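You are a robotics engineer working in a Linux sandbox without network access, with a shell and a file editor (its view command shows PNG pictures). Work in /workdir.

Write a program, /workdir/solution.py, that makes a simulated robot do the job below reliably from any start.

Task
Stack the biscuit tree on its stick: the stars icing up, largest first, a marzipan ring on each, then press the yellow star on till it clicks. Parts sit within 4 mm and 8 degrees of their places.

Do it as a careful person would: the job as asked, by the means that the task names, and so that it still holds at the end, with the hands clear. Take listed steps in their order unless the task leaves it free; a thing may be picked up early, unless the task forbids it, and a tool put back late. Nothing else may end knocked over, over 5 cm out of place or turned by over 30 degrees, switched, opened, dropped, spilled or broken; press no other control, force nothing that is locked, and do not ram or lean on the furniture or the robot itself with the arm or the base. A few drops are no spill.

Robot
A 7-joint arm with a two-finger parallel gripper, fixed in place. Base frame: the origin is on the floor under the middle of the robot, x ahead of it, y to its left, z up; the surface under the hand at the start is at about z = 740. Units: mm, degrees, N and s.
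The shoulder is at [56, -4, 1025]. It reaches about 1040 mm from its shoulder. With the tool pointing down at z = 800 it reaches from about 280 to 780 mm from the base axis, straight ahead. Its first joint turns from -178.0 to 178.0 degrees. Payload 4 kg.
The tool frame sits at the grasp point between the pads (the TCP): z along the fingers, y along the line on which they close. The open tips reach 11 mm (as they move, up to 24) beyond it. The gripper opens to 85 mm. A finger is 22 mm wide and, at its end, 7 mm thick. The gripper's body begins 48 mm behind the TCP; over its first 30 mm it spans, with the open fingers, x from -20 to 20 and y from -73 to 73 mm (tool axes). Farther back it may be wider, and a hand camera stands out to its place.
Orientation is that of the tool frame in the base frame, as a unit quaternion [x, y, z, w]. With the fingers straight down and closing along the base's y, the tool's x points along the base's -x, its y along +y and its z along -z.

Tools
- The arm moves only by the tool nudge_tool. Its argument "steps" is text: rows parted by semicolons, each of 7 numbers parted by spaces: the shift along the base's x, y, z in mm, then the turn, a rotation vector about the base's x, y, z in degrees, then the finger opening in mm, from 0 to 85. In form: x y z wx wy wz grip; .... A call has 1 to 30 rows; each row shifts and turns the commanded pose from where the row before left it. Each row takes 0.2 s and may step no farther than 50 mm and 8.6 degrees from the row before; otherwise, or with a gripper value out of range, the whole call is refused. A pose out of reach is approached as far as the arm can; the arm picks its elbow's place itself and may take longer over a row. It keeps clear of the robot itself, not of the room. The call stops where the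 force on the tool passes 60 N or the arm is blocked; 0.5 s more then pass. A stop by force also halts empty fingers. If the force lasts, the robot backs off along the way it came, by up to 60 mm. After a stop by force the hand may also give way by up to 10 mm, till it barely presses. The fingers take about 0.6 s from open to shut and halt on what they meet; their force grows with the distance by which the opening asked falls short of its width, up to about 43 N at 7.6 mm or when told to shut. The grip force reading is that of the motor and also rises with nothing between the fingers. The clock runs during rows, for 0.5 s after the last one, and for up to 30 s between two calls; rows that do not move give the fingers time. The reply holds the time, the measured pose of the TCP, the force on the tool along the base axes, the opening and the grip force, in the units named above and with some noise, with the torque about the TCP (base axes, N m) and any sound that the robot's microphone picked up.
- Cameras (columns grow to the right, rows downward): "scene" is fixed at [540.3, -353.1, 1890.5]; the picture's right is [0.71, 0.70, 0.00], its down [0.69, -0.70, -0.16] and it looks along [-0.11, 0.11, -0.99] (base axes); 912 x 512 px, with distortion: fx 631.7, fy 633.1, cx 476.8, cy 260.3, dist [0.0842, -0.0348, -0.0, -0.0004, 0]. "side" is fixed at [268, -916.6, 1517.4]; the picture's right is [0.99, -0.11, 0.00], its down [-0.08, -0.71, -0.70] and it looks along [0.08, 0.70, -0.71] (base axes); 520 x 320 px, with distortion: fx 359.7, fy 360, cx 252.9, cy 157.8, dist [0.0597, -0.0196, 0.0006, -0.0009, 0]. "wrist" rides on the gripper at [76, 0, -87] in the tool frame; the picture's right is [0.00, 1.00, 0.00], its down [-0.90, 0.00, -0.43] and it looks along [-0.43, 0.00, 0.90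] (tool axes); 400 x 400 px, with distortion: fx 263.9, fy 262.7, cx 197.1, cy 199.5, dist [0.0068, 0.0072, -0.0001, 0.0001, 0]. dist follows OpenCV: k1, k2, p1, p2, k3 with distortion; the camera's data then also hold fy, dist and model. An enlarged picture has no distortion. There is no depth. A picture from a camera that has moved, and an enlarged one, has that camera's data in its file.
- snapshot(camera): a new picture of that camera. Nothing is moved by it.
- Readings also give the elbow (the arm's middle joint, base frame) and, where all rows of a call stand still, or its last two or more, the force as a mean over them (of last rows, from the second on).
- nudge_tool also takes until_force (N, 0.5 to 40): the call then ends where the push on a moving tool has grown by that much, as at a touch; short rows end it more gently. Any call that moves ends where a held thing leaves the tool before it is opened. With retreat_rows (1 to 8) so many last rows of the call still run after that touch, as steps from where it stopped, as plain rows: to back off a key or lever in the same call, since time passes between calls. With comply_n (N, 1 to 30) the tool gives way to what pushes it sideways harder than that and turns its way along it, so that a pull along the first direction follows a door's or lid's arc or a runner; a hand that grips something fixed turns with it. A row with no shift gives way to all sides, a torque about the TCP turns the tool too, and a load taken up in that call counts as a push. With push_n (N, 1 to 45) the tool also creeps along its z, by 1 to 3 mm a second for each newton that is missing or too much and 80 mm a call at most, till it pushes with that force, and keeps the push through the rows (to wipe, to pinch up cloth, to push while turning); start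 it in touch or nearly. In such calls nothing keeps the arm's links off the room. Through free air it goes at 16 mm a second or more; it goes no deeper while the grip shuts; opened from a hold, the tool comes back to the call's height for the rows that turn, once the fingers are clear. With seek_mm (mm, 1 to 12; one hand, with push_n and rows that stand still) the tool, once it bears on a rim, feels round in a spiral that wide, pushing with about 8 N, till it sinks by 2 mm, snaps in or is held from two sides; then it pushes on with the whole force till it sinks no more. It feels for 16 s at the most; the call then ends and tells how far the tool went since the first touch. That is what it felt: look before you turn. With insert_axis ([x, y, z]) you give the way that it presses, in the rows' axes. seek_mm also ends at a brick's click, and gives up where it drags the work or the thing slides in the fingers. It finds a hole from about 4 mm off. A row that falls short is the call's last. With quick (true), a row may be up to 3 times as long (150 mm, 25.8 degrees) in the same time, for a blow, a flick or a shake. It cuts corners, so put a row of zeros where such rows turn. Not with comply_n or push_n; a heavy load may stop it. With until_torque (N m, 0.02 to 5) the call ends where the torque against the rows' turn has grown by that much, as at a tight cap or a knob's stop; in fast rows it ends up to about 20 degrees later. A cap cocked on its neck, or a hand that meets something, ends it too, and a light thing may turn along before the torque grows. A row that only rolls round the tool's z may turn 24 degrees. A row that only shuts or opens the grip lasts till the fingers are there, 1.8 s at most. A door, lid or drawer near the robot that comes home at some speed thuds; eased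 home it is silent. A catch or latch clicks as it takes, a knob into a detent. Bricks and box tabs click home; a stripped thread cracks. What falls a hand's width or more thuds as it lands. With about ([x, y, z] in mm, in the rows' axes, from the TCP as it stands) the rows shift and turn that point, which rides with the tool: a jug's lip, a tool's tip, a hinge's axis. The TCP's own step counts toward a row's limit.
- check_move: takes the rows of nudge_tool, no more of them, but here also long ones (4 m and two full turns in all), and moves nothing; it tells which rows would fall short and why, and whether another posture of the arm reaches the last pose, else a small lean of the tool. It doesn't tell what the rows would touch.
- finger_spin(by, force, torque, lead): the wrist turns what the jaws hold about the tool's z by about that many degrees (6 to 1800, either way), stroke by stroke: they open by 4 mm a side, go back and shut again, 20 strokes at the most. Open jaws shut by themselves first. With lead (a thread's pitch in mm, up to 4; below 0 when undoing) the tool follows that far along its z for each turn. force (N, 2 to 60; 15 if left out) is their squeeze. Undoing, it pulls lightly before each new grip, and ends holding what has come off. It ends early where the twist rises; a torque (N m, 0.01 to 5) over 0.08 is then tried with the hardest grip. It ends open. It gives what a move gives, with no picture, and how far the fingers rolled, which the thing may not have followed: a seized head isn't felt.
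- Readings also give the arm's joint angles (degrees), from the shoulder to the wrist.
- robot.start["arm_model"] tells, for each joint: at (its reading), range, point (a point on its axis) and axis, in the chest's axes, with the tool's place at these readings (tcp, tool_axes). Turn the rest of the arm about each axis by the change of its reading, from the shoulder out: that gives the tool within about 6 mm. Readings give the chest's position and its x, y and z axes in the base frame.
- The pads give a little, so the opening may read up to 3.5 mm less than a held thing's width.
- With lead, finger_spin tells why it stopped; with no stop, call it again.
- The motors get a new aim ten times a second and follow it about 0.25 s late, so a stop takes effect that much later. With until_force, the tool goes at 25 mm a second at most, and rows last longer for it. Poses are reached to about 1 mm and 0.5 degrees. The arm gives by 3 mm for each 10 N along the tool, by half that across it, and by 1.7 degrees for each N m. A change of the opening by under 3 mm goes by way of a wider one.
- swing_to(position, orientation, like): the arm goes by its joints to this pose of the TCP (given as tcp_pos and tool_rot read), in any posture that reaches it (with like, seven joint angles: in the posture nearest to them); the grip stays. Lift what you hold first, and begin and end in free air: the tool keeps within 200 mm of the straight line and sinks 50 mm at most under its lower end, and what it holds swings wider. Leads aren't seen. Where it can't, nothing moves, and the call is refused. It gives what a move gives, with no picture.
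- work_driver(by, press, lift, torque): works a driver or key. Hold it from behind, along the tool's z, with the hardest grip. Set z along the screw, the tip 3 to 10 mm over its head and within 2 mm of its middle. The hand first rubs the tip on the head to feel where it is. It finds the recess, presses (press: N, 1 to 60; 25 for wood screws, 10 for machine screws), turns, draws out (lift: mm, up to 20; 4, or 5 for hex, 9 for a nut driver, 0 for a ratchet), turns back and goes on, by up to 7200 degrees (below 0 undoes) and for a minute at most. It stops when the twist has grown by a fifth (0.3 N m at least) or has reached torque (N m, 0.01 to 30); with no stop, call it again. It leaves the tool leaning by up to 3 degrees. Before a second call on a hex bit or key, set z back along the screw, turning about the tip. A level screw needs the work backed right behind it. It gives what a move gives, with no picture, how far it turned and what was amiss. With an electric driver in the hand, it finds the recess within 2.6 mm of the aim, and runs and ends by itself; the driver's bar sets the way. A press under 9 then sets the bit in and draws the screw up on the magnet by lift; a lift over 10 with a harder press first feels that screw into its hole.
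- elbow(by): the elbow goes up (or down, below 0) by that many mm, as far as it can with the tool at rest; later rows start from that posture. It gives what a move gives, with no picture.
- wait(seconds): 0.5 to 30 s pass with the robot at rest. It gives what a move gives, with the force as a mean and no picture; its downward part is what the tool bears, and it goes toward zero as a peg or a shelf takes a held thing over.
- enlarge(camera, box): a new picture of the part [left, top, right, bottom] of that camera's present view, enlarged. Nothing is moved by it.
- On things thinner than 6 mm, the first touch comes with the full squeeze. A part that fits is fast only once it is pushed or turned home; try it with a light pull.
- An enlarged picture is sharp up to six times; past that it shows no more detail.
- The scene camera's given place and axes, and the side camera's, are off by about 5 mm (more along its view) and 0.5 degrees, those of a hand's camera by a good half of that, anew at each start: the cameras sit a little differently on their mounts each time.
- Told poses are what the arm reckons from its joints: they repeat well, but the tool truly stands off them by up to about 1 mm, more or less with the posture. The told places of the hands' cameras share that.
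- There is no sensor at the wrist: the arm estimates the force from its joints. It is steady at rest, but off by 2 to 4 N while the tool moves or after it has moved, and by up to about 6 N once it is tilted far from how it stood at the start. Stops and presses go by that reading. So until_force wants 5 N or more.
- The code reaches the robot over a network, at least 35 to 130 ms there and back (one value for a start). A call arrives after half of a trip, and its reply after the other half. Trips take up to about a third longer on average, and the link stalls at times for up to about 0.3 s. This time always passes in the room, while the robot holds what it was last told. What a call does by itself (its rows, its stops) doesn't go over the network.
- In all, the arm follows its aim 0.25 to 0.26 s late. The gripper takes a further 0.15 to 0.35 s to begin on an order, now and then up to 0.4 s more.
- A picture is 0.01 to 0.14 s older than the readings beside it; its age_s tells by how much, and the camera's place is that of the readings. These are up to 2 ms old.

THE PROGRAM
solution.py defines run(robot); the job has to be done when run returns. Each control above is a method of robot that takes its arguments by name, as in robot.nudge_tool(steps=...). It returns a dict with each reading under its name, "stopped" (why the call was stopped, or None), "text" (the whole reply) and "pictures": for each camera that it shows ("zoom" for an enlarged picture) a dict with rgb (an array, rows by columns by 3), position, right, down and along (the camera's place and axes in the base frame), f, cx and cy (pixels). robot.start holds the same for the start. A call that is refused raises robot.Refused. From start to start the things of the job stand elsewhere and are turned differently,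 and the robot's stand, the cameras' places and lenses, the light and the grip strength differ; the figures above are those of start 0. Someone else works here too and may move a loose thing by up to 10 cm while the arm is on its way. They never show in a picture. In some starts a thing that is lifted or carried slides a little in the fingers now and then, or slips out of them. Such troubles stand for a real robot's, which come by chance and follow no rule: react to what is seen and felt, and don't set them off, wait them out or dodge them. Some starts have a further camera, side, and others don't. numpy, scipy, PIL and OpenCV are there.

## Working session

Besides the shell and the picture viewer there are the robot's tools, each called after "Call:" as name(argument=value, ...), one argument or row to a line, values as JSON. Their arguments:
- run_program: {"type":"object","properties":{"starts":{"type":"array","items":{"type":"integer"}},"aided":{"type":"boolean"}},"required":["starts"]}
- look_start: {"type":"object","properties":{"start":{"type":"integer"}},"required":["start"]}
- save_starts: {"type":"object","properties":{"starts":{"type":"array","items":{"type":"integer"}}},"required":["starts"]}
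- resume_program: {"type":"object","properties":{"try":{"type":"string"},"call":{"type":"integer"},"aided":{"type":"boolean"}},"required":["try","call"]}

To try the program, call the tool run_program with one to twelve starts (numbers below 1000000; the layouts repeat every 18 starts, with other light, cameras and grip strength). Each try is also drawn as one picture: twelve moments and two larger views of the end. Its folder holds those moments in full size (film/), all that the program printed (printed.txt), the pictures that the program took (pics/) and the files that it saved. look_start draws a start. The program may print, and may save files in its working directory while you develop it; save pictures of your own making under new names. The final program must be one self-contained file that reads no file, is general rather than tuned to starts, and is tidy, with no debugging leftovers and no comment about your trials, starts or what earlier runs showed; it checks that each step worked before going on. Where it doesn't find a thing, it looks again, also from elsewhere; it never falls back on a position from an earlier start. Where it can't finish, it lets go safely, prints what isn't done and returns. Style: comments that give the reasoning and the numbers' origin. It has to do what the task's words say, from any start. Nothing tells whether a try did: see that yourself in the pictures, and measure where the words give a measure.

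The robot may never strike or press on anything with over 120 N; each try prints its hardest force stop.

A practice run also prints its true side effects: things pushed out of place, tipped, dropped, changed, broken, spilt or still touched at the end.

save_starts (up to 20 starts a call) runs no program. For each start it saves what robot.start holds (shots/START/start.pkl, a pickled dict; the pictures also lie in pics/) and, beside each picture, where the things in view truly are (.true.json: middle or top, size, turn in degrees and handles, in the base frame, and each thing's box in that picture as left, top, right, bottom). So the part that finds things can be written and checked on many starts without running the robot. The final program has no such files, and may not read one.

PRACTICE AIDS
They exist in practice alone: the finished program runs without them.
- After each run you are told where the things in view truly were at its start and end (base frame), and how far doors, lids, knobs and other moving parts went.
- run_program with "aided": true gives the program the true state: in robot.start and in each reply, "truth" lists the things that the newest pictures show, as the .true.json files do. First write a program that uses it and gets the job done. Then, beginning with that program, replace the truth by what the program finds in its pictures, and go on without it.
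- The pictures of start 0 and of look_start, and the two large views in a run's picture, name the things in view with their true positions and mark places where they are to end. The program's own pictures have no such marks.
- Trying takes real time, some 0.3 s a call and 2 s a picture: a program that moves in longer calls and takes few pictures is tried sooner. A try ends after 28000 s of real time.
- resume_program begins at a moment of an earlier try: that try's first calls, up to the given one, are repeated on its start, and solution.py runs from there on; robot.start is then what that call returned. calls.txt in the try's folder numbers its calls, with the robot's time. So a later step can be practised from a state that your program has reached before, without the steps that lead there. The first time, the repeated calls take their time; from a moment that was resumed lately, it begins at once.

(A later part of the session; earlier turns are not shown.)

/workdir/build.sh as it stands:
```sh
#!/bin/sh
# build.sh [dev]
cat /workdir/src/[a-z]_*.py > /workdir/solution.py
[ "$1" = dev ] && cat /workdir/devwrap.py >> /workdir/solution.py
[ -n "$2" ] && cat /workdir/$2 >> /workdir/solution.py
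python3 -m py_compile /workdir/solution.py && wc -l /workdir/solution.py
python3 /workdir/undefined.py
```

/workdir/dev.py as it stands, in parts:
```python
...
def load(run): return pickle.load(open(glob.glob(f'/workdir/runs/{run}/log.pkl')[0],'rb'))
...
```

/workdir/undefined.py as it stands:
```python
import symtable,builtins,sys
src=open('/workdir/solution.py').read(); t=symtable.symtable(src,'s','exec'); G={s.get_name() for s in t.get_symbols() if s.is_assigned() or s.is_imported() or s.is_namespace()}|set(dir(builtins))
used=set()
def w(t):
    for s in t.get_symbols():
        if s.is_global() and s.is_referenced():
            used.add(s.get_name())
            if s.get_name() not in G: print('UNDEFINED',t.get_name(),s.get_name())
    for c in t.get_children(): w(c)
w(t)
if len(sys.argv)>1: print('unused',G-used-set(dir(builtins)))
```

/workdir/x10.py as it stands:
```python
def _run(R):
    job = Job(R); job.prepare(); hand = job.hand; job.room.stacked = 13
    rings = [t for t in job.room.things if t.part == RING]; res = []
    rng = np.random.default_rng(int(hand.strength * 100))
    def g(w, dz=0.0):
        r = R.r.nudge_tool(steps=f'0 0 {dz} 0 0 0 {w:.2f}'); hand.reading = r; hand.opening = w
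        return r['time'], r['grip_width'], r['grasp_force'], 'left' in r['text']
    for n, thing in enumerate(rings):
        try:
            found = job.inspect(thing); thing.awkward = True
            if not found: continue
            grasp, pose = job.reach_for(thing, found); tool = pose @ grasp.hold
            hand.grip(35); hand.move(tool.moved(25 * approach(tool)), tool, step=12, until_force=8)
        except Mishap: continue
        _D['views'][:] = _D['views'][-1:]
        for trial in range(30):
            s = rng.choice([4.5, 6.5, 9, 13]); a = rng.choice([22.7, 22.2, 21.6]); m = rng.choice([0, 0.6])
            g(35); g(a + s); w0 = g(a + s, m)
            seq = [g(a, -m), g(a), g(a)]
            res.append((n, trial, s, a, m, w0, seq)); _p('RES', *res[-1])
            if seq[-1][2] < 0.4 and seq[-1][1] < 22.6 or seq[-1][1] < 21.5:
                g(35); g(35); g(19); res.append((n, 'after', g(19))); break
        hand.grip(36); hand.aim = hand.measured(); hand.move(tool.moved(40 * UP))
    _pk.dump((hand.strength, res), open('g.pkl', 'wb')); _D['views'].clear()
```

```bash
cd /workdir && cat > g2.py <<'E'
import pickle,glob,sys,numpy as np
from collections import defaultdict
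A=[]
for f in sorted(glob.glob(f'runs/{sys.argv[1]}/g.pkl')):
    st,res=pickle.load(open(f,'rb')); print(f,round(st,1),len(res))
    for r in res:
        if r[1]=='after': print('      after',r[0],r[2][1:3]); continue
        n,t,s,a,m,w0,seq=r
        ev=any(x[2]>12 or x[3] for x in seq) or seq[-1][2]<0.4 and seq[-1][1]<22.6
        A.append((st,s,a,m,ev,seq[-1][1],seq[-1][2]))
        if ev and (st>30 or '-v' in sys.argv): print('  ',n,t,'s',s,'a',a,'m',m,'w0',w0[1],' '.join('%.1f:%s/%s%s'%(x[0]-w0[0],x[1],x[2],'L'*x[3]) for x in seq))
A=np.array(A,float)
for c,name in ((1,'s'),(2,'a'),(3,'m')):
    print(name,[(v,int(A[A[:,c]==v,4].sum()),int((A[:,c]==v).sum())) for v in np.unique(A[:,c]).tolist()])
E
python3 g2.py '040_*'
```

```text
runs/040_start109/g.pkl 40.4 36
   0 4 s 4.5 a 22.2 m 0.0 w0 26.9 2.2:22.0/0.1L 3.0:22.0/0.1 3.9:22.0/0.1
      after 0 (20.6, 5.8)
   1 5 s 9.0 a 22.2 m 0.0 w0 31.5 1.0:20.3/32.5 2.1:24.5/0.1L 3.5:22.4/0.1
      after 1 (19.2, 0.1)
   2 4 s 13.0 a 22.2 m 0.6 w0 35.3 1.2:21.7/36.9 2.3:22.4/0.0L 3.2:22.4/0.1
      after 2 (20.3, 8.1)
   3 6 s 6.5 a 22.2 m 0.6 w0 28.3 2.1:22.0/0.2L 2.9:22.0/0.1 3.7:22.0/0.1
      after 3 (20.6, 5.8)
   4 0 s 13.0 a 21.6 m 0.0 w0 34.6 1.2:19.6/30.9 2.3:21.7/0.1L 3.1:22.0/0.0
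      after 4 (20.3, 5.0)
   5 0 s 13.0 a 22.2 m 0.0 w0 35.7 1.2:22.0/35.9 2.4:22.4/0.1L 3.3:22.4/0.0
      after 5 (20.6, 8.6)
   6 3 s 13.0 a 21.6 m 0.6 w0 34.6 2.3:21.7/0.0L 3.1:21.7/0.1 3.9:21.7/0.0
      after 6 (19.9, 4.5)
runs/040_start110/g.pkl 42.4 70
   0 6 s 13.0 a 22.2 m 0.6 w0 35.3 2.1:22.1/0.1L 2.9:22.1/0.1 3.6:22.1/0.0
      after 0 (20.4, 4.6)
   1 14 s 13.0 a 21.6 m 0.6 w0 34.7 2.2:21.6/0.1L 2.9:21.6/0.1 3.7:21.6/0.1
      after 1 (19.6, 2.9)
   2 14 s 9.0 a 21.6 m 0.0 w0 30.8 1.0:20.4/35.1 2.0:21.6/0.0L 2.7:21.6/0.0
      after 2 (19.9, 4.8)
   3 2 s 13.0 a 21.6 m 0.0 w0 34.7 2.3:21.6/0.0L 3.1:21.6/0.1 3.8:21.6/0.1
      after 3 (20.4, 4.5)
   4 4 s 6.5 a 22.2 m 0.0 w0 29.1 1.1:22.4/15.2 2.2:22.7/0.1L 3.0:22.7/0.1
   4 9 s 4.5 a 21.6 m 0.6 w0 25.5 1.5:22.1/0.0 2.2:22.1/0.0 3.0:22.1/0.0
      after 4 (20.7, 9.6)
   5 1 s 9.0 a 21.6 m 0.6 w0 31.1 2.0:21.6/0.0L 2.7:22.1/0.1 3.5:22.1/0.0
      after 5 (19.6, 1.9)
   6 10 s 9.0 a 21.6 m 0.0 w0 30.8 1.1:19.9/32.6 2.1:21.3/0.0L 2.9:21.3/0.4
      after 6 (20.4, 8.3)
runs/040_start19/g.pkl 38.4 77
   0 5 s 13.0 a 22.2 m 0.0 w0 35.6 2.4:22.1/0.1L 3.2:22.4/0.3 3.9:22.4/0.4
   0 6 s 13.0 a 22.7 m 0.0 w0 35.1 1.2:22.4/0.0 2.0:22.4/0.1 2.7:22.4/0.0
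      after 0 (21.3, 7.1)
   1 9 s 6.5 a 21.6 m 0.0 w0 28.1 1.0:22.4/14.9 2.6:21.6/0.0L 3.4:21.6/0.1
      after 1 (20.0, 3.0)
   2 0 s 9.0 a 22.2 m 0.6 w0 31.7 1.0:22.4/14.3 2.1:22.9/0.1L 2.8:22.4/0.1
      after 2 (20.8, 7.0)
   3 5 s 13.0 a 21.6 m 0.6 w0 35.1 1.2:20.0/31.3 2.2:21.3/0.1L 3.5:22.1/0.0
      after 3 (20.3, 5.4)
   5 0 s 13.0 a 21.6 m 0.0 w0 35.1 1.4:20.0/30.0 2.4:21.3/0.0L 3.7:21.6/0.6
   5 1 s 4.5 a 22.7 m 0.6 w0 27.3 1.3:22.4/0.1 2.1:22.4/0.0 3.0:22.4/0.1
      after 5 (20.8, 4.9)
   7 14 s 9.0 a 21.6 m 0.6 w0 30.7 1.2:19.5/30.0 2.2:22.1/0.0L 3.0:22.1/0.1
      after 7 (20.0, 3.6)
runs/040_start23/g.pkl 43.9 96
   0 15 s 6.5 a 22.2 m 0.0 w0 28.4 1.0:22.4/23.2 2.0:22.0/0.0L 2.8:22.0/0.0
      after 0 (20.0, 3.7)
   1 11 s 9.0 a 21.6 m 0.0 w0 30.8 2.3:21.6/0.0L 3.1:21.6/0.1 3.8:21.6/0.1
      after 1 (19.6, 0.5)
   3 1 s 9.0 a 21.6 m 0.6 w0 31.2 2.2:21.6/0.1L 3.0:21.6/0.1 3.7:21.6/0.1
      after 3 (20.0, 5.0)
   4 20 s 13.0 a 22.2 m 0.0 w0 34.8 2.3:24.4/0.0L 3.7:22.4/0.0 4.5:22.4/0.1
      after 4 (20.4, 5.8)
   7 2 s 13.0 a 21.6 m 0.6 w0 35.2 1.1:22.4/16.8 2.7:24.4/1.4L 4.0:22.0/0.0
      after 7 (20.0, 3.6)
   8 5 s 9.0 a 21.6 m 0.6 w0 31.2 1.0:22.4/14.9 2.4:20.8/0.0L 3.2:21.2/0.1
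      after 8 (20.0, 1.8)
runs/040_start47/g.pkl 21.6 176
      after 6 (21.6, 8.0)
s [(4.5, 5, 101), (6.5, 6, 116), (9.0, 15, 105), (13.0, 23, 106)]
a [(21.6, 19, 145), (22.2, 23, 144), (22.7, 7, 139)]
m [(0.0, 25, 223), (0.6, 24, 205)]
```

```bash
cd /workdir && python3 - <<'E'
import pickle,glob,numpy as np
from collections import Counter,defaultdict
for f in sorted(glob.glob('runs/040_*/g.pkl')):
    st,res=pickle.load(open(f,'rb')); C=Counter(); E=Counter(); G=defaultdict(list)
    for r in res:
        if r[1]=='after': continue
        n,t,s,a,m,w0,seq=r
        ev=any(x[2]>12 or x[3] for x in seq)
        (E if ev else C)[round(seq[0][0]-w0[0],1)]+=1
        if not ev: G[a].append(seq[-1][1:3])
    print(f,'normal',sorted(C.items()),'\n   event',sorted(E.items()))
    for a in sorted(G): print('    ',a,np.percentile(np.array(G[a]),[0,10,50,90,100],axis=0).T.round(1).tolist())
st,res=pickle.load(open('runs/040_start47/g.pkl','rb'))
for r in res[:60]:
    n,t,s,a,m,w0,seq=r
    print(s,a,m,w0[1],' '.join('%.1f:%s/%s%s'%(x[0]-w0[0],x[1],x[2],'L'*x[3]) for x in seq))
E
grep -h "left the tool" runs/03[2367]_*/dev.txt | awk '{for(i=1;i<NF;i++) if($i=="g") print int($(i+1))}' | sort -n | uniq -c
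```

```text
runs/040_start109/g.pkl normal [(1.0, 5), (1.1, 1), (1.2, 7), (1.3, 2), (1.5, 1), (1.7, 3), (1.8, 3)] 
   event [(1.0, 1), (1.2, 3), (2.1, 1), (2.2, 1), (2.3, 1)]
     21.6 [[22.8, 22.8, 23.0, 23.1, 23.1], [5.7, 6.0, 7.0, 8.0, 8.3]]
     22.2 [[22.8, 22.8, 23.1, 23.1, 23.1], [1.3, 1.8, 3.0, 3.6, 4.1]]
     22.7 [[23.1, 23.1, 23.1, 23.4, 23.4], [1.0, 1.0, 1.7, 2.4, 2.4]]
runs/040_start110/g.pkl normal [(0.9, 5), (1.0, 10), (1.1, 16), (1.2, 12), (1.3, 2), (1.4, 1), (1.5, 5), (1.6, 1), (1.7, 4)] 
   event [(1.0, 1), (1.1, 2), (2.0, 1), (2.1, 1), (2.2, 1), (2.3, 1)]
     21.6 [[21.6, 22.4, 22.7, 22.8, 23.2], [0.0, 1.9, 4.2, 5.6, 8.8]]
     22.2 [[22.4, 22.7, 22.7, 23.2, 23.2], [0.0, 0.4, 2.3, 4.6, 6.2]]
     22.7 [[22.7, 22.7, 23.2, 23.5, 23.5], [0.0, 0.2, 1.3, 2.1, 2.4]]
runs/040_start19/g.pkl normal [(0.9, 1), (1.0, 9), (1.1, 9), (1.2, 30), (1.3, 1), (1.4, 1), (1.5, 3), (1.6, 2), (1.7, 4), (1.8, 2), (1.9, 2), (5.6, 1)] 
   event [(1.0, 2), (1.2, 2), (1.4, 1), (2.4, 1)]
     21.6 [[22.4, 22.4, 22.4, 22.9, 23.1], [1.2, 1.6, 3.4, 4.3, 4.7]]
     22.2 [[22.4, 22.9, 22.9, 23.1, 23.1], [0.4, 0.8, 1.5, 3.2, 3.8]]
     22.7 [[22.4, 22.9, 23.1, 23.7, 23.7], [0.0, 0.0, 1.2, 2.4, 3.0]]
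runs/040_start23/g.pkl normal [(0.9, 1), (1.0, 15), (1.1, 6), (1.2, 43), (1.3, 1), (1.4, 1), (1.6, 4), (1.7, 5), (1.8, 2), (1.9, 4), (2.1, 1), (2.3, 1)] 
   event [(1.0, 2), (1.1, 1), (2.2, 1), (2.3, 2)]
     21.6 [[22.4, 22.4, 22.4, 22.8, 23.2], [1.4, 1.6, 3.3, 5.5, 5.8]]
     22.2 [[22.4, 22.6, 22.8, 23.2, 23.2], [0.2, 0.6, 1.8, 4.2, 5.4]]
     22.7 [[22.8, 22.8, 23.2, 23.6, 23.6], [0.1, 0.5, 1.6, 2.5, 3.1]]
runs/040_start47/g.pkl normal [(0.9, 5), (1.0, 26), (1.1, 19), (1.2, 40), (1.3, 6), (1.4, 17), (1.5, 11), (1.6, 14), (1.7, 10), (1.8, 3), (1.9, 3), (2.1, 2)] 
   event [(1.0, 1), (1.1, 2), (1.2, 2), (1.3, 1), (1.4, 2), (1.5, 1), (1.8, 2), (2.1, 3), (2.2, 2), (2.3, 1), (2.4, 2)]
     21.6 [[22.4, 22.4, 22.7, 23.2, 23.2], [0.6, 2.0, 4.6, 5.2, 5.6]]
     22.2 [[22.4, 22.7, 23.2, 23.2, 23.5], [0.0, 0.4, 2.4, 3.2, 4.5]]
     22.7 [[22.7, 22.7, 23.5, 23.5, 23.5], [0.0, 0.1, 1.2, 1.7, 2.2]]
13.0 22.2 0.0 35.6 1.1:23.2/8.2 2.5:23.2/2.6 3.3:23.2/2.5
6.5 22.2 0.6 29.1 1.9:22.4/0.0 2.6:23.2/3.7 3.4:23.2/3.0
6.5 21.6 0.0 28.0 1.0:22.7/4.4 1.7:22.7/4.6 2.5:22.7/5.2
4.5 22.2 0.6 26.3 1.6:23.2/3.5 2.3:23.2/3.2 3.1:23.2/2.8
9.0 22.7 0.0 31.9 1.2:23.5/1.2 1.9:23.5/1.2 2.7:23.5/1.7
4.5 22.7 0.6 27.7 1.4:37.2/0.1 2.2:23.2/1.9 3.0:23.2/1.8
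9.0 21.6 0.0 30.5 1.1:23.2/3.9 1.9:23.2/3.3 2.7:23.2/3.4
13.0 22.2 0.0 34.7 1.1:23.2/2.4 1.9:23.2/2.8 2.7:23.2/2.4
9.0 21.6 0.0 31.1 1.1:22.7/4.7 1.9:22.7/4.8 2.6:22.7/4.2
6.5 21.6 0.6 28.8 1.4:22.7/4.4 2.2:22.7/4.6 3.0:22.7/4.4
6.5 22.7 0.0 29.7 1.2:23.5/1.6 2.0:23.5/1.7 2.7:23.5/1.2
13.0 22.7 0.6 35.3 1.0:23.2/1.6 1.8:23.2/1.7 2.5:23.2/1.7
4.5 21.6 0.6 26.3 1.0:22.7/5.0 1.8:22.7/5.1 2.5:22.7/5.2
9.0 22.7 0.0 31.6 1.2:23.5/1.4 2.0:23.5/1.1 2.7:23.5/1.8
4.5 22.2 0.0 26.3 1.4:23.2/2.8 2.2:23.2/2.6 2.9:23.2/2.8
6.5 21.6 0.6 28.0 1.6:22.7/4.9 2.3:22.7/4.7 3.1:22.7/5.3
9.0 22.7 0.6 31.6 1.1:23.5/1.1 1.9:23.5/1.3 2.6:23.5/1.1
4.5 21.6 0.6 26.3 1.2:22.7/4.8 2.0:22.7/4.9 2.7:22.7/4.8
4.5 21.6 0.6 25.5 1.6:22.7/4.6 2.4:22.7/5.2 3.1:22.7/5.6
4.5 22.2 0.0 26.9 1.5:23.2/2.9 2.3:23.2/2.7 3.0:23.2/3.0
9.0 22.2 0.0 30.8 1.0:23.2/2.5 1.8:23.2/2.3 2.5:23.2/2.4
4.5 22.7 0.0 27.2 1.6:23.5/0.9 2.4:23.5/1.0 3.1:23.5/1.3
9.0 21.6 0.0 30.5 1.0:22.7/4.7 1.8:22.7/4.7 2.5:22.7/4.4
6.5 22.7 0.0 29.7 1.0:23.5/1.1 1.7:23.5/1.4 2.5:23.5/1.3
13.0 22.7 0.6 35.3 1.2:23.2/1.6 1.9:23.2/1.3 2.7:23.2/1.7
4.5 22.7 0.6 27.2 1.0:23.5/1.2 1.7:23.5/0.6 2.5:23.5/1.0
6.5 22.7 0.0 29.7 1.2:23.5/1.2 1.9:23.5/1.5 2.7:23.5/0.8
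13.0 22.2 0.0 35.3 1.3:22.1/19.1 2.3:23.2/2.0L 3.1:23.2/1.7
6.5 21.6 0.6 28.0 1.2:23.2/3.8 1.9:23.2/3.5 2.7:23.2/3.6
6.5 22.2 0.6 28.8 1.2:23.2/2.7 1.9:23.2/1.9 2.7:23.2/2.7
6.5 22.7 0.0 29.1 1.2:23.5/2.3 1.9:23.5/1.9 2.7:23.5/2.2
4.5 21.6 0.6 26.3 1.7:23.2/5.8 2.5:23.2/6.3 3.2:23.2/5.3
13.0 21.6 0.6 34.7 1.4:23.2/4.5 2.2:23.2/5.0 3.0:23.2/5.3
9.0 22.2 0.6 30.8 1.1:23.5/2.5 1.9:23.5/2.7 2.7:23.5/2.8
13.0 22.7 0.6 35.3 2.2:23.5/2.0L 3.0:23.5/1.5 3.7:23.5/1.8
9.0 21.6 0.6 30.5 1.2:23.2/4.7 2.0:23.2/5.2 2.7:23.2/5.0
9.0 22.7 0.0 31.9 1.0:23.5/1.0 1.8:23.5/1.5 2.5:23.5/1.6
4.5 21.6 0.0 26.3 1.5:23.2/4.0 2.2:23.2/4.9 3.0:23.2/4.7
4.5 21.6 0.0 26.0 2.1:23.2/4.2 2.8:23.2/3.9 3.6:23.2/4.6
13.0 22.7 0.6 34.7 1.0:23.5/1.3 1.7:23.5/1.1 2.5:23.5/1.7
6.5 22.2 0.0 28.3 1.8:23.2/5.0 2.6:23.5/2.9 3.4:23.5/2.7
9.0 21.6 0.6 30.5 1.1:23.2/4.1 1.9:23.2/3.4 2.7:23.2/4.2
9.0 22.7 0.6 31.9 1.1:22.4/19.6 2.2:23.5/2.4L 3.0:23.5/1.9
4.5 21.6 0.6 26.3 1.6:23.2/5.0 2.4:23.2/4.9 3.2:23.2/5.1
6.5 22.2 0.6 28.8 1.1:23.5/2.8 1.9:23.5/2.7 2.7:23.5/3.0
9.0 22.2 0.0 31.1 1.4:22.7/7.6 3.0:23.5/2.8 3.8:23.5/2.1
9.0 22.7 0.6 31.9 2.1:23.5/1.9L 2.9:23.5/1.6 3.6:23.5/1.4
4.5 22.7 0.0 27.7 1.5:22.4/18.8 2.5:23.5/1.3L 3.3:23.5/1.5
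4.5 22.2 0.6 26.3 1.4:23.2/4.0 2.2:23.2/4.1 3.0:23.2/4.5
9.0 22.7 0.0 31.9 1.1:22.7/11.6 2.2:23.5/2.2L 3.0:23.5/1.5
13.0 22.2 0.6 35.3 2.1:22.7/0.5 3.1:23.5/1.7L 4.4:23.2/3.3
6.5 21.6 0.0 28.0 1.2:23.2/4.6 1.9:23.2/5.2 2.7:23.2/4.9
6.5 22.7 0.6 29.7 1.2:23.5/1.9 1.9:23.5/1.6 2.7:23.5/1.5
4.5 22.7 0.6 27.2 1.5:23.5/2.4 2.3:23.5/1.8 3.0:23.5/1.7
4.5 22.2 0.0 26.3 1.0:23.2/3.4 1.7:23.2/3.5 2.5:23.2/3.3
9.0 22.2 0.0 30.8 1.4:23.2/2.1 2.1:23.2/2.7 2.9:23.2/2.1
6.5 22.7 0.0 29.1 1.0:23.5/1.3 1.7:23.5/1.3 2.5:23.5/1.0
6.5 21.6 0.6 28.3 1.4:23.2/4.7 2.1:23.2/5.4 2.9:23.2/5.2
13.0 21.6 0.0 34.7 1.4:23.2/4.8 2.1:23.2/5.8 2.9:23.2/4.3
6.5 21.6 0.0 28.0 1.6:23.2/5.0 2.3:23.2/4.5 3.1:23.2/4.8
      9 22
     12 23
      1 25
      1 39
      1 43
      2 48
      1 50
      1 51
      1 52
      1 56
      2 63
```

```bash
cd /workdir && python3 - <<'E'
import re,glob,numpy as np
from collections import Counter
n=0; C=Counter(); D={'star':Counter(),'ring':Counter()}
for f in sorted(glob.glob('runs/03[2367]_*/dev.txt')):
    try: T={int(l.split()[0]):float(l.split()[1]) for l in open(f.replace('dev.txt','calls.txt')) if l[0].isdigit()}
    except Exception as e: print(f,e); continue
    cur=None; seq=[]; shut=None; ref=0
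    for l in open(f):
        if 'REFUSED' in l: ref+=0
        m=re.search(r'plan (\w+) (\S+) cost \S+ lean (\S+) width (\S+)',l)
        if m: cur=m[1]; W=float(m[4]); seq=[]
        m=re.search(r'#(\d+) .* g (\S+) (\S+) ',l)
        if m:
            w,F=float(m[2]),float(m[3])
            if cur is None and w<3: shut=F
            seq.append((w,F,'left' in l,int(m[1])))
        if re.search(r'#\d+ (MISHAP )?take ',l) and cur in D:
            for i in range(1,len(seq)-1):
                if W+8<seq[i-1][0]<W+14 and seq[i][0]<W+3:
                    d=round(T[seq[i][3]]-T[seq[i][3]-1],1); D[cur][d]+=1
                    if cur=='star' and (abs(seq[i][1]-seq[i+1][1])>3 or seq[i][2] or seq[i+1][2] or d>1.9): print(f[5:-8],shut,W,d,seq[i:i+3])
for k in D: print(k,sorted(D[k].items()))
E
python3 - <<'E'
import pickle,glob,numpy as np
from collections import Counter,defaultdict
N=Counter();E=Counter()
for f in sorted(glob.glob('/workdir/runs/040_*/g.pkl')):
    st,res=pickle.load(open(f,'rb'))
    for r in res:
        if r[1]=='after': continue
        n,t,s,a,m,w0,seq=r
        ev=any(x[2]>12 or x[3] for x in seq)
        N[s,a]+=1;E[s,a]+=ev
print([(float(k[0]),float(k[1]),E[k],N[k]) for k in sorted(N)])
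E
```

```text
032_start31 26.7 48.0 4.9 [(47.6, 9.6, False, 492), (47.6, 9.2, False, 493), (47.6, 10.2, False, 494)]
033_start50 19.3 68.0 2.0 [(68.0, 13.9, False, 349), (68.0, 13.5, False, 350), (68.0, 13.4, False, 351)]
036_start101 22.6 68.0 1.2 [(66.5, 7.1, False, 445), (63.6, 1.1, False, 446), (63.6, 1.6, False, 447)]
036_start104 29.5 68.0 2.0 [(68.1, 8.0, False, 373), (68.1, 8.7, False, 374), (68.1, 8.3, False, 375)]
036_start104 29.5 48.0 2.0 [(47.7, 11.3, False, 529), (47.7, 11.2, False, 530), (47.7, 11.4, False, 531)]
037_start116 16.8 57.0 2.1 [(57.2, 12.2, False, 62), (57.2, 12.9, False, 63), (68.0, 0.1, False, 64)]
star [(0.1, 2), (0.7, 1), (0.9, 4), (1.0, 20), (1.1, 136), (1.2, 264), (1.3, 64), (1.4, 34), (1.5, 7), (1.6, 10), (1.7, 4), (1.8, 5), (1.9, 11), (2.0, 3), (2.1, 1), (4.9, 1)]
ring [(0.0, 4), (0.1, 2), (0.2, 1), (0.7, 1), (0.8, 3), (0.9, 2), (1.0, 31), (1.1, 100), (1.2, 168), (1.3, 15), (1.4, 4), (1.5, 1), (1.6, 2), (1.7, 1), (1.9, 1), (2.1, 1), (2.2, 4), (2.3, 4), (2.4, 1), (2.6, 1), (5.7, 1), (6.3, 1)]
[(4.5, 21.6, 1, 38), (4.5, 22.2, 1, 26), (4.5, 22.7, 1, 37), (6.5, 21.6, 1, 32), (6.5, 22.2, 5, 45), (6.5, 22.7, 0, 39), (9.0, 21.6, 8, 39), (9.0, 22.2, 4, 39), (9.0, 22.7, 3, 27), (13.0, 21.6, 8, 36), (13.0, 22.2, 12, 34), (13.0, 22.7, 1, 36)]
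```

```bash
cd /workdir && python3 - <<'E'
import pickle,glob,numpy as np
for f in sorted(glob.glob('runs/040_*/g.pkl')):
    st,res=pickle.load(open(f,'rb')); print(f,round(st)); L={}
    for r in res:
        if r[1]=='after': continue
        n,t,s,a,m,w0,seq=r
        ev=any(x[2]>12 or x[3] for x in seq)
        if t<11: L.setdefault(n,[]).append('%s%d:%.1f/%.1f%s'%({22.7:'A',22.2:'b',21.6:'c'}[a],s,seq[-1][1],(seq[-1][2]+seq[-2][2])/2,'!'*ev))
    for n in L: print('  ',' '.join(L[n]))
E
```

```text
runs/040_start109/g.pkl 40
   A13:23.4/1.1 b6:23.1/2.7 b6:23.1/2.5 b9:22.8/3.0 b4:22.0/0.1!
   b6:23.1/1.8 b13:23.1/3.2 A6:23.4/1.1 A4:23.1/2.0 A9:23.4/1.1 b9:22.4/0.1!
   b13:23.1/4.1 c9:22.8/8.4 c4:23.1/5.8 A6:23.4/2.3 b13:22.4/0.1!
   A9:23.1/2.5 A6:23.1/1.6 b6:23.1/2.8 b9:22.8/3.3 A9:23.1/1.5 A9:23.4/0.9 b6:22.0/0.1!
   c13:22.0/0.1!
   b13:22.4/0.1!
   b4:23.1/1.4 A4:23.1/1.0 A6:23.1/1.9 c13:21.7/0.1!
runs/040_start110/g.pkl 42
   b6:23.2/5.9 A13:23.5/1.8 b6:23.2/5.0 c9:22.7/8.5 b6:23.2/5.4 A9:23.5/1.9 b13:22.1/0.1!
   A13:23.2/1.9 c4:22.4/5.3 c4:22.7/5.0 c6:22.7/4.2 b4:23.2/2.1 b6:22.7/3.2 c6:22.7/3.5 A6:23.2/1.2 b9:22.7/3.0 b9:23.2/1.5 c6:22.4/5.5
   b6:22.7/1.1 b13:22.4/2.2 c9:22.4/3.7 A9:23.2/0.0 b9:22.7/2.0 c4:22.4/2.9 b13:22.7/1.6 A6:22.7/1.0 A6:22.7/0.3 b6:22.4/2.3 A6:22.7/0.8
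   b9:22.7/2.8 b4:22.7/0.8 c13:21.6/0.1!
   c4:23.2/4.8 A13:23.5/2.5 c9:23.2/6.0 A4:23.5/2.1 b6:22.7/0.1! b6:22.7/0.0 b4:22.7/0.1 A4:22.7/0.0 c9:21.6/0.3 c4:22.1/0.0
   c4:22.4/3.8 c9:22.1/0.1!
   b13:23.2/2.2 c4:22.7/4.2 c13:22.7/4.0 c6:22.7/3.9 c4:22.7/4.1 A6:23.2/1.8 b13:22.7/2.8 A13:23.2/1.1 c4:22.7/4.7 b13:22.7/1.9 c9:21.3/0.2!
runs/040_start19/g.pkl 38
   A6:23.7/2.2 A6:23.1/3.2 A9:23.7/1.2 A9:23.7/2.5 A4:23.7/1.5 b13:22.4/0.3! A13:22.4/0.1
   c9:23.1/4.5 b9:23.1/4.2 b13:23.1/4.0 A9:23.7/1.9 b6:23.1/2.0 A13:23.7/1.1 A13:23.1/2.7 A4:23.7/1.6 b4:23.1/2.0 c6:21.6/0.1!
   b9:22.4/0.1!
   b9:23.1/1.7 c6:23.1/2.8 c4:22.9/3.5 c4:22.9/3.6 A13:23.1/1.9 c13:22.1/0.1!
   b9:22.9/1.4 b6:22.9/2.2 c13:22.4/3.9 c4:22.4/3.6 A13:23.1/0.1 A13:23.1/0.1 A13:23.1/0.1 c13:22.4/3.6 b13:22.9/1.9 c4:22.4/2.8 A4:23.1/0.1
   c13:21.6/0.3! A4:22.4/0.1
   c6:22.9/3.5 A4:23.1/1.2 A4:23.7/0.9 c13:22.9/4.5 A4:23.1/1.9 A6:23.1/0.9 A13:23.1/0.5 c9:22.9/4.2 A13:23.1/2.0 c4:22.9/2.9 A13:23.1/1.2
runs/040_start23/g.pkl 44
   A4:23.2/1.4 A6:23.6/1.4 b6:23.2/2.4 A13:23.2/1.1 A13:23.2/2.5 c13:22.8/4.0 b13:22.8/3.9 A6:23.2/1.8 b9:23.2/3.2 b9:23.2/2.9 c9:22.8/3.8
   c13:22.4/4.2 A6:22.8/1.9 b4:22.8/1.1 c6:22.8/2.0 c6:22.4/3.2 A13:22.8/1.4 A4:22.8/1.2 c6:22.4/2.2 b6:22.8/1.2 b6:23.2/1.1 c6:22.8/2.1
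   b13:22.8/1.4 b9:22.8/0.4 c9:22.4/1.8 b13:22.8/0.6 c6:22.4/2.5 c4:22.4/2.2 c6:22.4/1.6 c4:22.4/3.5 c9:22.4/1.4 b6:22.8/0.9 b13:22.8/0.3
   A6:23.2/2.1 c9:21.6/0.1!
   c13:23.2/4.2 b6:23.2/4.2 A6:23.2/2.8 A6:23.6/1.7 A13:23.2/3.0 b13:23.2/3.5 A6:23.6/2.4 A4:23.6/1.7 c13:22.8/5.7 b4:23.2/4.0 b6:23.2/3.9
   c13:22.8/5.3 A9:23.2/1.9 c13:22.0/0.7!
   A6:23.2/2.3 c4:23.2/3.3 c4:23.2/3.7 A9:23.2/1.5 b6:23.2/2.2 c9:21.2/0.1!
runs/040_start47/g.pkl 22
   b13:23.2/2.5 b6:23.2/3.4 c6:22.7/4.9 b4:23.2/3.0 A9:23.5/1.4 A4:23.2/1.9 c9:23.2/3.3 b13:23.2/2.6 c9:22.7/4.5 c6:22.7/4.5 A6:23.5/1.4
   A6:23.5/2.0 c4:23.2/5.8 c13:23.2/5.2 b9:23.5/2.8 A13:23.5/1.6! c9:23.2/5.1 A9:23.5/1.6 c4:23.2/4.8 c4:23.2/4.2 A13:23.5/1.4 b6:23.5/2.8
   b13:30.8/1.3! A6:23.5/1.1 b4:23.2/2.5 b13:23.2/2.1 A4:23.5/1.4 b6:23.2/2.5 A4:23.5/0.5 A4:23.2/1.1 A13:23.2/1.4 b9:26.0/0.1! c6:22.7/4.5
   A13:23.2/1.8 c6:23.2/3.5 A4:23.5/1.0 c4:22.7/4.7 b6:23.2/3.2 c6:22.7/4.9 c4:22.7/4.9 c4:22.7/4.5 c9:22.7/4.6 A4:23.2/1.6 A4:23.2/1.4
   A4:23.5/0.8 A13:23.5/1.1 c6:22.7/5.0 b9:23.2/1.2! c9:23.2/3.2 c6:22.7/5.2 b6:23.2/3.5 b9:23.2/2.5 b4:23.2/2.5 A4:23.5/1.0 b6:23.2/2.7
   A13:23.2/1.1 A13:23.5/0.9 b9:23.2/1.6 c4:22.7/2.5 b6:23.2/0.9! b4:22.7/1.8 c4:22.7/4.1 c13:22.7/2.8 c13:22.4/2.8 A4:22.7/1.2 A13:22.7/0.3
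```

```bash
cd /workdir && python3 - <<'E'
s=open('x10.py').read()
s=s.replace("s = rng.choice([4.5, 6.5, 9, 13]); a = rng.choice([22.7, 22.2, 21.6]); m = rng.choice([0, 0.6])","s = rng.choice([5.5, 7, 12.3, 30]); a = rng.choice([22.85, 22.7, 22.55]); m = 0")
s=s.replace("g(35); g(a + s); w0 = g(a + s, m)","g(a + s); w0 = g(a + s, m)").replace("seq = [g(a, -m), g(a), g(a)]","seq = [g(a), g(a)]")
s=s.replace("if seq[-1][2] < 0.4 and seq[-1][1] < 22.6 or seq[-1][1] < 21.5:","if seq[-1][2] < 0.4 and any(x[3] for x in seq):")
open('x10.py','w').write(s)
E
./build.sh dev x10.py
```

```text
1908 /workdir/solution.py
```

Call:
run_program(
  starts=[109,110,23,47],
  aided=true,
)

```text
start 109: the program ran to its end; ended at 925 s after 816 calls; force stops 0; side effects: tree ring4 broken; picture: runs/041_start109/film.png
truly, at the start (base frame, mm): tree stand middle [593.0, -301.0, 834.0], turned 47.0 degrees; star biscuit middle [776.0, -356.0, 745.0], turned 24.0 degrees; marzipan ring middle [722.0, 33.0, 746.0], turned 5.0 degrees; star biscuit middle [307.0, -520.0, 745.0], turned -49.0 degrees; marzipan ring middle [714.0, -231.0, 764.0], turned -81.0 degrees; star biscuit middle [573.0, -486.0, 760.0], turned -111.0 degrees; marzipan ring middle [478.0, -259.0, 746.0], turned 175.0 degrees; star biscuit middle [841.0, -113.0, 763.0], turned 140.0 degrees; marzipan ring middle [520.0, -218.0, 746.0], turned -92.0 degrees; star biscuit middle [364.0, -320.0, 763.0], turned 134.0 degrees; marzipan ring middle [259.0, -441.0, 746.0], turned 72.0 degrees; star biscuit middle [824.0, 28.0, 745.0], turned 2.0 degrees; marzipan ring middle [418.0, -171.0, 746.0], turned -101.0 degrees; star biscuit middle [863.0, -222.0, 745.0], turned 155.0 degrees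; marzipan ring middle [392.0, -581.0, 746.0], turned -68.0 degrees; sugar star middle [433.0, -226.0, 763.0], turned 45.0 degrees
truly, at the end (base frame, mm): tree stand middle [593.0, -301.0, 834.0], turned 47.0 degrees; star biscuit middle [776.0, -356.0, 745.0], turned 24.0 degrees; marzipan ring middle [722.0, 33.0, 746.0], turned 11.0 degrees; star biscuit middle [307.0, -520.0, 745.0], turned -49.0 degrees; marzipan ring middle [713.0, -230.0, 764.0], turned -77.0 degrees; star biscuit middle [573.0, -486.0, 760.0], turned -111.0 degrees; marzipan ring middle [478.0, -259.0, 746.0], turned 176.0 degrees; star biscuit middle [841.0, -113.0, 763.0], turned 140.0 degrees; marzipan ring middle [520.0, -218.0, 746.0], turned -96.0 degrees; star biscuit middle [364.0, -320.0, 763.0], turned 134.0 degrees; marzipan ring middle [259.0, -441.0, 746.0], turned 72.0 degrees; star biscuit middle [824.0, 28.0, 745.0], turned 2.0 degrees; marzipan ring middle [418.0, -170.0, 746.0], turned -104.0 degrees; star biscuit middle [863.0, -222.0, 745.0], turned 155.0 degrees; marzipan ring middle [391.0, -581.0, 746.0], turned -64.0 degrees; sugar star middle [433.0, -226.0, 763.0], turned 45.0 degrees
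stacked 13 real 638 cpu 21

start 110: the program ran to its end; ended at 972 s after 910 calls; force stops 0; side effects: tree ring4 broken; picture: runs/041_start110/film.png
truly, at the start (base frame, mm): tree stand middle [610.0, -116.0, 834.0], turned -129.0 degrees; star biscuit middle [802.0, -183.0, 745.0], turned 92.0 degrees; marzipan ring middle [821.0, 20.0, 764.0], turned 115.0 degrees; star biscuit middle [379.0, -416.0, 763.0], turned 47.0 degrees; marzipan ring middle [488.0, -6.0, 746.0], turned 19.0 degrees; star biscuit middle [580.0, -495.0, 756.0], turned -66.0 degrees; marzipan ring middle [534.0, 59.0, 746.0], turned -48.0 degrees; star biscuit middle [899.0, 82.0, 762.0], turned -58.0 degrees; marzipan ring middle [454.0, -164.0, 746.0], turned -9.0 degrees; star biscuit middle [420.0, -519.0, 761.0], turned -66.0 degrees; marzipan ring middle [511.0, -301.0, 764.0], turned 117.0 degrees; star biscuit middle [893.0, -55.0, 763.0], turned -89.0 degrees; marzipan ring middle [470.0, -79.0, 746.0], turned 164.0 degrees; star biscuit middle [768.0, -24.0, 763.0], turned -77.0 degrees; marzipan ring middle [341.0, -268.0, 764.0], turned -119.0 degrees; sugar star middle [220.0, -257.0, 763.0], turned 118.0 degrees
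truly, at the end (base frame, mm): 
stacked 13 real 642 cpu 22

start 23: the program ran to its end; ended at 1057 s after 964 calls; force stops 0; side effects: none; picture: runs/041_start23/film.png
truly, at the start (base frame, mm): tree stand middle [635.0, -173.0, 834.0], turned -135.0 degrees; star biscuit middle [921.0, -72.0, 759.0], turned 41.0 degrees; marzipan ring middle [554.0, 45.0, 746.0], turned 97.0 degrees; star biscuit middle [296.0, -383.0, 745.0], turned -42.0 degrees; marzipan ring middle [698.0, 161.0, 746.0], turned 178.0 degrees; star biscuit middle [606.0, -412.0, 763.0], turned -32.0 degrees; marzipan ring middle [754.0, 176.0, 764.0], turned 21.0 degrees; star biscuit middle [873.0, 139.0, 745.0], turned 153.0 degrees; marzipan ring middle [544.0, -97.0, 746.0], turned -63.0 degrees; star biscuit middle [513.0, -522.0, 755.0], turned -111.0 degrees; marzipan ring middle [706.0, -311.0, 746.0], turned 130.0 degrees; star biscuit middle [798.0, 77.0, 763.0], turned 70.0 degrees; marzipan ring middle [408.0, -293.0, 764.0], turned -33.0 degrees; star biscuit middle [592.0, 3.0, 754.0], turned -45.0 degrees; marzipan ring middle [451.0, -313.0, 764.0], turned 9.0 degrees; sugar star middle [292.0, -230.0, 763.0], turned -106.0 degrees
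truly, at the end (base frame, mm): tree stand middle [635.0, -173.0, 834.0], turned -135.0 degrees; star biscuit middle [921.0, -72.0, 759.0], turned 41.0 degrees; marzipan ring middle [554.0, 45.0, 746.0], turned 105.0 degrees; star biscuit middle [296.0, -383.0, 745.0], turned -42.0 degrees; marzipan ring middle [698.0, 161.0, 746.0], turned 176.0 degrees; star biscuit middle [606.0, -412.0, 763.0], turned -32.0 degrees; marzipan ring middle [754.0, 176.0, 764.0], turned 23.0 degrees; star biscuit middle [873.0, 139.0, 745.0], turned 153.0 degrees; marzipan ring middle [543.0, -97.0, 746.0], turned -68.0 degrees; star biscuit middle [514.0, -523.0, 755.0], turned -112.0 degrees; marzipan ring middle [706.0, -310.0, 746.0], turned 134.0 degrees; star biscuit middle [798.0, 77.0, 763.0], turned 69.0 degrees; marzipan ring middle [408.0, -294.0, 764.0], turned -31.0 degrees; star biscuit middle [592.0, 2.0, 754.0], turned -45.0 degrees; marzipan ring middle [451.0, -312.0, 764.0], turned 11.0 degrees; sugar star middle [292.0, -230.0, 763.0], turned -106.0 degrees
stacked 13 real 727 cpu 21

start 47: the program ran to its end; ended at 908 s after 835 calls; force stops 0; side effects: none; picture: runs/041_start47/film.png
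truly, at the start (base frame, mm): tree stand middle [579.0, -183.0, 834.0], turned -132.0 degrees; star biscuit middle [488.0, -40.0, 745.0], turned -50.0 degrees; marzipan ring middle [685.0, 37.0, 764.0], turned 123.0 degrees; star biscuit middle [213.0, -394.0, 755.0], turned 135.0 degrees; marzipan ring middle [987.0, -5.0, 746.0], turned -11.0 degrees; star biscuit middle [504.0, -399.0, 763.0], turned 141.0 degrees; marzipan ring middle [379.0, -88.0, 746.0], turned 64.0 degrees; star biscuit middle [870.0, -53.0, 763.0], turned -44.0 degrees; marzipan ring middle [290.0, -220.0, 764.0], turned -139.0 degrees; star biscuit middle [303.0, -468.0, 759.0], turned 124.0 degrees; marzipan ring middle [419.0, -487.0, 746.0], turned -82.0 degrees; star biscuit middle [773.0, 138.0, 755.0], turned -103.0 degrees; marzipan ring middle [368.0, -201.0, 764.0], turned -81.0 degrees; star biscuit middle [441.0, -150.0, 745.0], turned -57.0 degrees; marzipan ring middle [182.0, -267.0, 746.0], turned -67.0 degrees; sugar star middle [361.0, -416.0, 781.0], turned -79.0 degrees
truly, at the end (base frame, mm): tree stand middle [579.0, -183.0, 834.0], turned -132.0 degrees; star biscuit middle [488.0, -40.0, 745.0], turned -50.0 degrees; marzipan ring middle [686.0, 37.0, 764.0], turned 121.0 degrees; star biscuit middle [212.0, -394.0, 755.0], turned 135.0 degrees; marzipan ring middle [987.0, -5.0, 746.0], turned -11.0 degrees; star biscuit middle [504.0, -399.0, 763.0], turned 141.0 degrees; marzipan ring middle [379.0, -88.0, 746.0], turned 62.0 degrees; star biscuit middle [870.0, -53.0, 763.0], turned -44.0 degrees; marzipan ring middle [289.0, -220.0, 764.0], turned -139.0 degrees; star biscuit middle [303.0, -468.0, 758.0], turned 125.0 degrees; marzipan ring middle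 [419.0, -487.0, 746.0], turned -82.0 degrees; star biscuit middle [773.0, 139.0, 755.0], turned -103.0 degrees; marzipan ring middle [368.0, -201.0, 764.0], turned -83.0 degrees; star biscuit middle [441.0, -150.0, 745.0], turned -57.0 degrees; marzipan ring middle [182.0, -266.0, 746.0], turned -67.0 degrees; sugar star middle [361.0, -416.0, 781.0], turned -79.0 degrees
stacked 13 real 665 cpu 20
```

```bash
cd /workdir && python3 g2.py '041_*' -v; cat > g3.py <<'E'
import pickle,glob,numpy as np,sys
from collections import Counter,defaultdict
N=Counter();E=Counter();G=defaultdict(list)
for f in sorted(glob.glob(f'/workdir/runs/{sys.argv[1]}/g.pkl')):
    st,res=pickle.load(open(f,'rb'))
    for r in res:
        if r[1]=='after': continue
        n,t,s,a,m,w0,seq=r
        ev=any(x[2]>12 or x[3] for x in seq)
        N[s,a]+=1;E[s,a]+=ev
        if not ev: G[s,a].append((seq[-1][2],seq[0][0]-w0[0]>1.35))
for k in sorted(N): print(float(k[0]),float(k[1]),E[k],N[k],np.percentile(np.array(G[k])[:,0],[0,10,50,90,100]).round(1),'slow %.2f'%np.mean(np.array(G[k])[:,1]))
E
python3 g3.py '041_*'
```

```text
runs/041_start109/g.pkl 40.4 174
   1 1 s 12.3 a 22.55 m 0 w0 34.6 2.3:24.8/0.1L 3.6:22.8/0.1
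      after 1 (19.9, 4.3)
   2 19 s 7.0 a 22.55 m 0 w0 30.1 2.2:22.8/0.1L 3.0:22.8/0.1
      after 2 (20.6, 7.2)
runs/041_start110/g.pkl 42.4 196
   0 9 s 30.0 a 22.7 m 0 w0 52.4 1.3:22.4/0.1 2.1:22.4/0.1
   0 10 s 30.0 a 22.55 m 0 w0 52.4 1.3:22.4/0.1 2.1:22.4/0.1
   0 11 s 5.5 a 22.7 m 0 w0 28.3 1.1:22.4/0.1 1.9:22.4/0.0
   0 12 s 5.5 a 22.55 m 0 w0 28.3 1.1:22.4/0.0 1.9:22.4/0.0
   0 13 s 5.5 a 22.85 m 0 w0 28.3 0.9:22.4/0.1 1.7:22.4/0.1
   0 14 s 30.0 a 22.85 m 0 w0 53.5 1.1:22.4/0.1 1.9:22.4/0.1
   0 15 s 7.0 a 22.55 m 0 w0 29.7 1.1:22.4/0.0 1.9:22.4/0.0
   0 16 s 5.5 a 22.85 m 0 w0 28.3 0.9:22.4/0.0 1.7:22.4/0.0
   0 17 s 7.0 a 22.85 m 0 w0 29.7 1.1:22.4/0.0 1.9:22.4/0.1
   0 18 s 7.0 a 22.7 m 0 w0 29.7 1.1:22.4/0.1 1.9:22.4/0.1
   0 19 s 30.0 a 22.7 m 0 w0 52.4 1.1:22.4/0.1 1.9:22.4/0.1
   0 20 s 30.0 a 22.85 m 0 w0 53.5 1.1:22.4/0.0 1.9:22.4/0.1
   0 21 s 7.0 a 22.85 m 0 w0 29.7 1.1:22.4/0.2 1.9:22.4/0.0
   0 22 s 12.3 a 22.7 m 0 w0 35.6 1.1:22.4/0.0 1.9:22.4/0.0
   0 23 s 7.0 a 22.55 m 0 w0 29.7 1.1:22.4/0.0 1.9:22.4/0.0
   0 24 s 12.3 a 22.7 m 0 w0 35.6 1.3:22.4/0.1 2.1:22.4/0.0
   0 25 s 12.3 a 22.85 m 0 w0 35.6 1.1:22.4/0.0 1.9:22.4/0.1
   0 26 s 30.0 a 22.7 m 0 w0 52.4 1.3:22.4/0.1 2.1:22.4/0.0
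   0 27 s 5.5 a 22.55 m 0 w0 28.3 1.7:22.4/0.1 2.4:22.4/0.1
   0 28 s 12.3 a 22.7 m 0 w0 35.6 1.1:22.4/0.1 1.9:22.4/0.0
   0 29 s 7.0 a 22.55 m 0 w0 29.7 1.2:22.4/0.0 1.9:22.4/0.2
   4 0 s 12.3 a 22.85 m 0 w0 35.6 1.2:22.4/0.0 1.9:22.4/0.0
   4 1 s 30.0 a 22.55 m 0 w0 52.4 1.2:22.4/0.0 1.9:22.4/0.1
   4 2 s 30.0 a 22.85 m 0 w0 52.4 1.2:22.4/0.0 1.9:22.4/0.0
   4 3 s 30.0 a 22.7 m 0 w0 52.4 1.2:22.4/0.0 2.1:22.4/0.1
   4 4 s 5.5 a 22.7 m 0 w0 28.3 1.7:22.4/0.0 2.4:22.4/0.1
   4 5 s 7.0 a 22.85 m 0 w0 29.7 1.2:22.4/0.1 1.9:22.4/0.0
   4 6 s 30.0 a 22.7 m 0 w0 52.4 1.5:22.4/0.2 2.2:22.4/0.1
   4 7 s 7.0 a 22.85 m 0 w0 29.7 1.1:22.4/0.1 1.9:22.4/0.1
   4 8 s 12.3 a 22.85 m 0 w0 35.6 1.2:22.4/0.1 1.9:22.4/0.2
   4 9 s 30.0 a 22.55 m 0 w0 52.4 1.2:22.4/0.2 1.9:22.4/0.0
   4 10 s 5.5 a 22.85 m 0 w0 28.3 1.1:22.4/0.0 1.9:22.4/0.0
   4 11 s 5.5 a 22.55 m 0 w0 28.3 1.2:22.4/0.0 2.0:22.4/0.1
   4 12 s 30.0 a 22.7 m 0 w0 52.4 1.3:22.4/0.1 2.0:22.4/0.1
   4 13 s 12.3 a 22.85 m 0 w0 35.6 1.5:22.4/0.1 2.4:22.4/0.1
   4 14 s 7.0 a 22.85 m 0 w0 29.7 1.0:22.4/0.1 1.7:22.4/0.0
   4 15 s 5.5 a 22.7 m 0 w0 28.3 1.7:22.4/0.0 2.4:22.4/0.1
   4 16 s 12.3 a 22.7 m 0 w0 35.6 1.2:22.4/0.0 1.9:22.4/0.1
   4 17 s 5.5 a 22.7 m 0 w0 28.3 1.7:22.4/0.1 2.4:22.4/0.0
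   4 18 s 5.5 a 22.55 m 0 w0 28.3 1.7:22.4/0.1 2.4:22.4/0.1
   4 19 s 30.0 a 22.55 m 0 w0 52.4 1.2:22.4/0.1 1.9:22.4/0.2
   4 20 s 5.5 a 22.7 m 0 w0 28.3 1.1:22.4/0.1 1.9:22.4/0.1
   4 21 s 12.3 a 22.7 m 0 w0 35.6 1.1:22.4/0.2 1.9:22.4/0.1
   4 22 s 7.0 a 22.55 m 0 w0 29.7 1.1:22.4/0.0 1.9:22.4/0.0
   4 23 s 5.5 a 22.55 m 0 w0 28.3 1.1:22.4/0.0 1.9:22.4/0.1
   4 24 s 30.0 a 22.85 m 0 w0 52.4 1.3:22.4/0.0 2.1:22.4/0.0
   4 25 s 30.0 a 22.85 m 0 w0 52.4 1.1:22.4/0.1 1.9:22.4/0.1
   4 26 s 7.0 a 22.7 m 0 w0 29.7 0.9:22.4/0.0 1.7:22.4/0.2
   4 27 s 7.0 a 22.55 m 0 w0 29.7 1.1:22.4/0.0 1.9:22.4/0.0
   4 28 s 12.3 a 22.7 m 0 w0 35.6 1.1:22.4/0.1 1.9:22.4/0.1
   4 29 s 7.0 a 22.7 m 0 w0 29.7 1.1:22.4/0.0 1.9:22.4/0.1
   6 14 s 5.5 a 22.55 m 0 w0 28.0 2.3:22.7/0.0L 3.0:22.7/0.1
      after 6 (21.3, 7.1)
runs/041_start23/g.pkl 43.9 210
runs/041_start47/g.pkl 21.6 180
   1 3 s 12.3 a 22.55 m 0 w0 34.4 2.3:23.5/1.7L 3.1:23.5/2.0
   1 14 s 7.0 a 22.55 m 0 w0 30.0 1.0:22.7/7.2 2.2:23.5/2.4L
   1 18 s 30.0 a 22.55 m 0 w0 52.4 1.2:22.7/21.0 2.3:23.5/2.4L
   2 5 s 30.0 a 22.55 m 0 w0 52.4 1.2:22.4/20.4 2.3:23.5/1.9L
   4 4 s 7.0 a 22.55 m 0 w0 29.7 2.3:23.2/2.1L 3.0:23.2/1.9
s [(5.5, 14, 201), (7.0, 16, 195), (12.3, 12, 172), (30.0, 17, 189)]
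a [(22.55, 22, 240), (22.7, 20, 257), (22.85, 17, 260)]
m [(0.0, 59, 757)]
5.5 22.55 1 64 [0.  0.  1.1 2.5 3.5] slow 0.54
5.5 22.7 0 72 [0.  0.  0.6 2.  3. ] slow 0.50
5.5 22.85 0 65 [0.  0.  0.6 1.5 2.2] slow 0.48
7.0 22.55 3 59 [0.  0.  1.  3.1 4.1] slow 0.05
7.0 22.7 0 61 [0.  0.  1.2 2.6 4.1] slow 0.08
7.0 22.85 0 75 [0.  0.  0.8 1.7 2.8] slow 0.05
12.3 22.55 2 55 [0.  0.  1.6 2.8 3.6] slow 0.08
12.3 22.7 0 58 [0.  0.  0.7 1.9 2.7] slow 0.03
12.3 22.85 0 59 [0.  0.  0.7 1.6 2.4] slow 0.07
30.0 22.55 2 62 [0.  0.  1.4 2.6 3.4] slow 0.25
30.0 22.7 0 66 [0.  0.  0.4 2.6 3.4] slow 0.23
30.0 22.85 0 61 [0.  0.1 0.9 2.  3.1] slow 0.25
```

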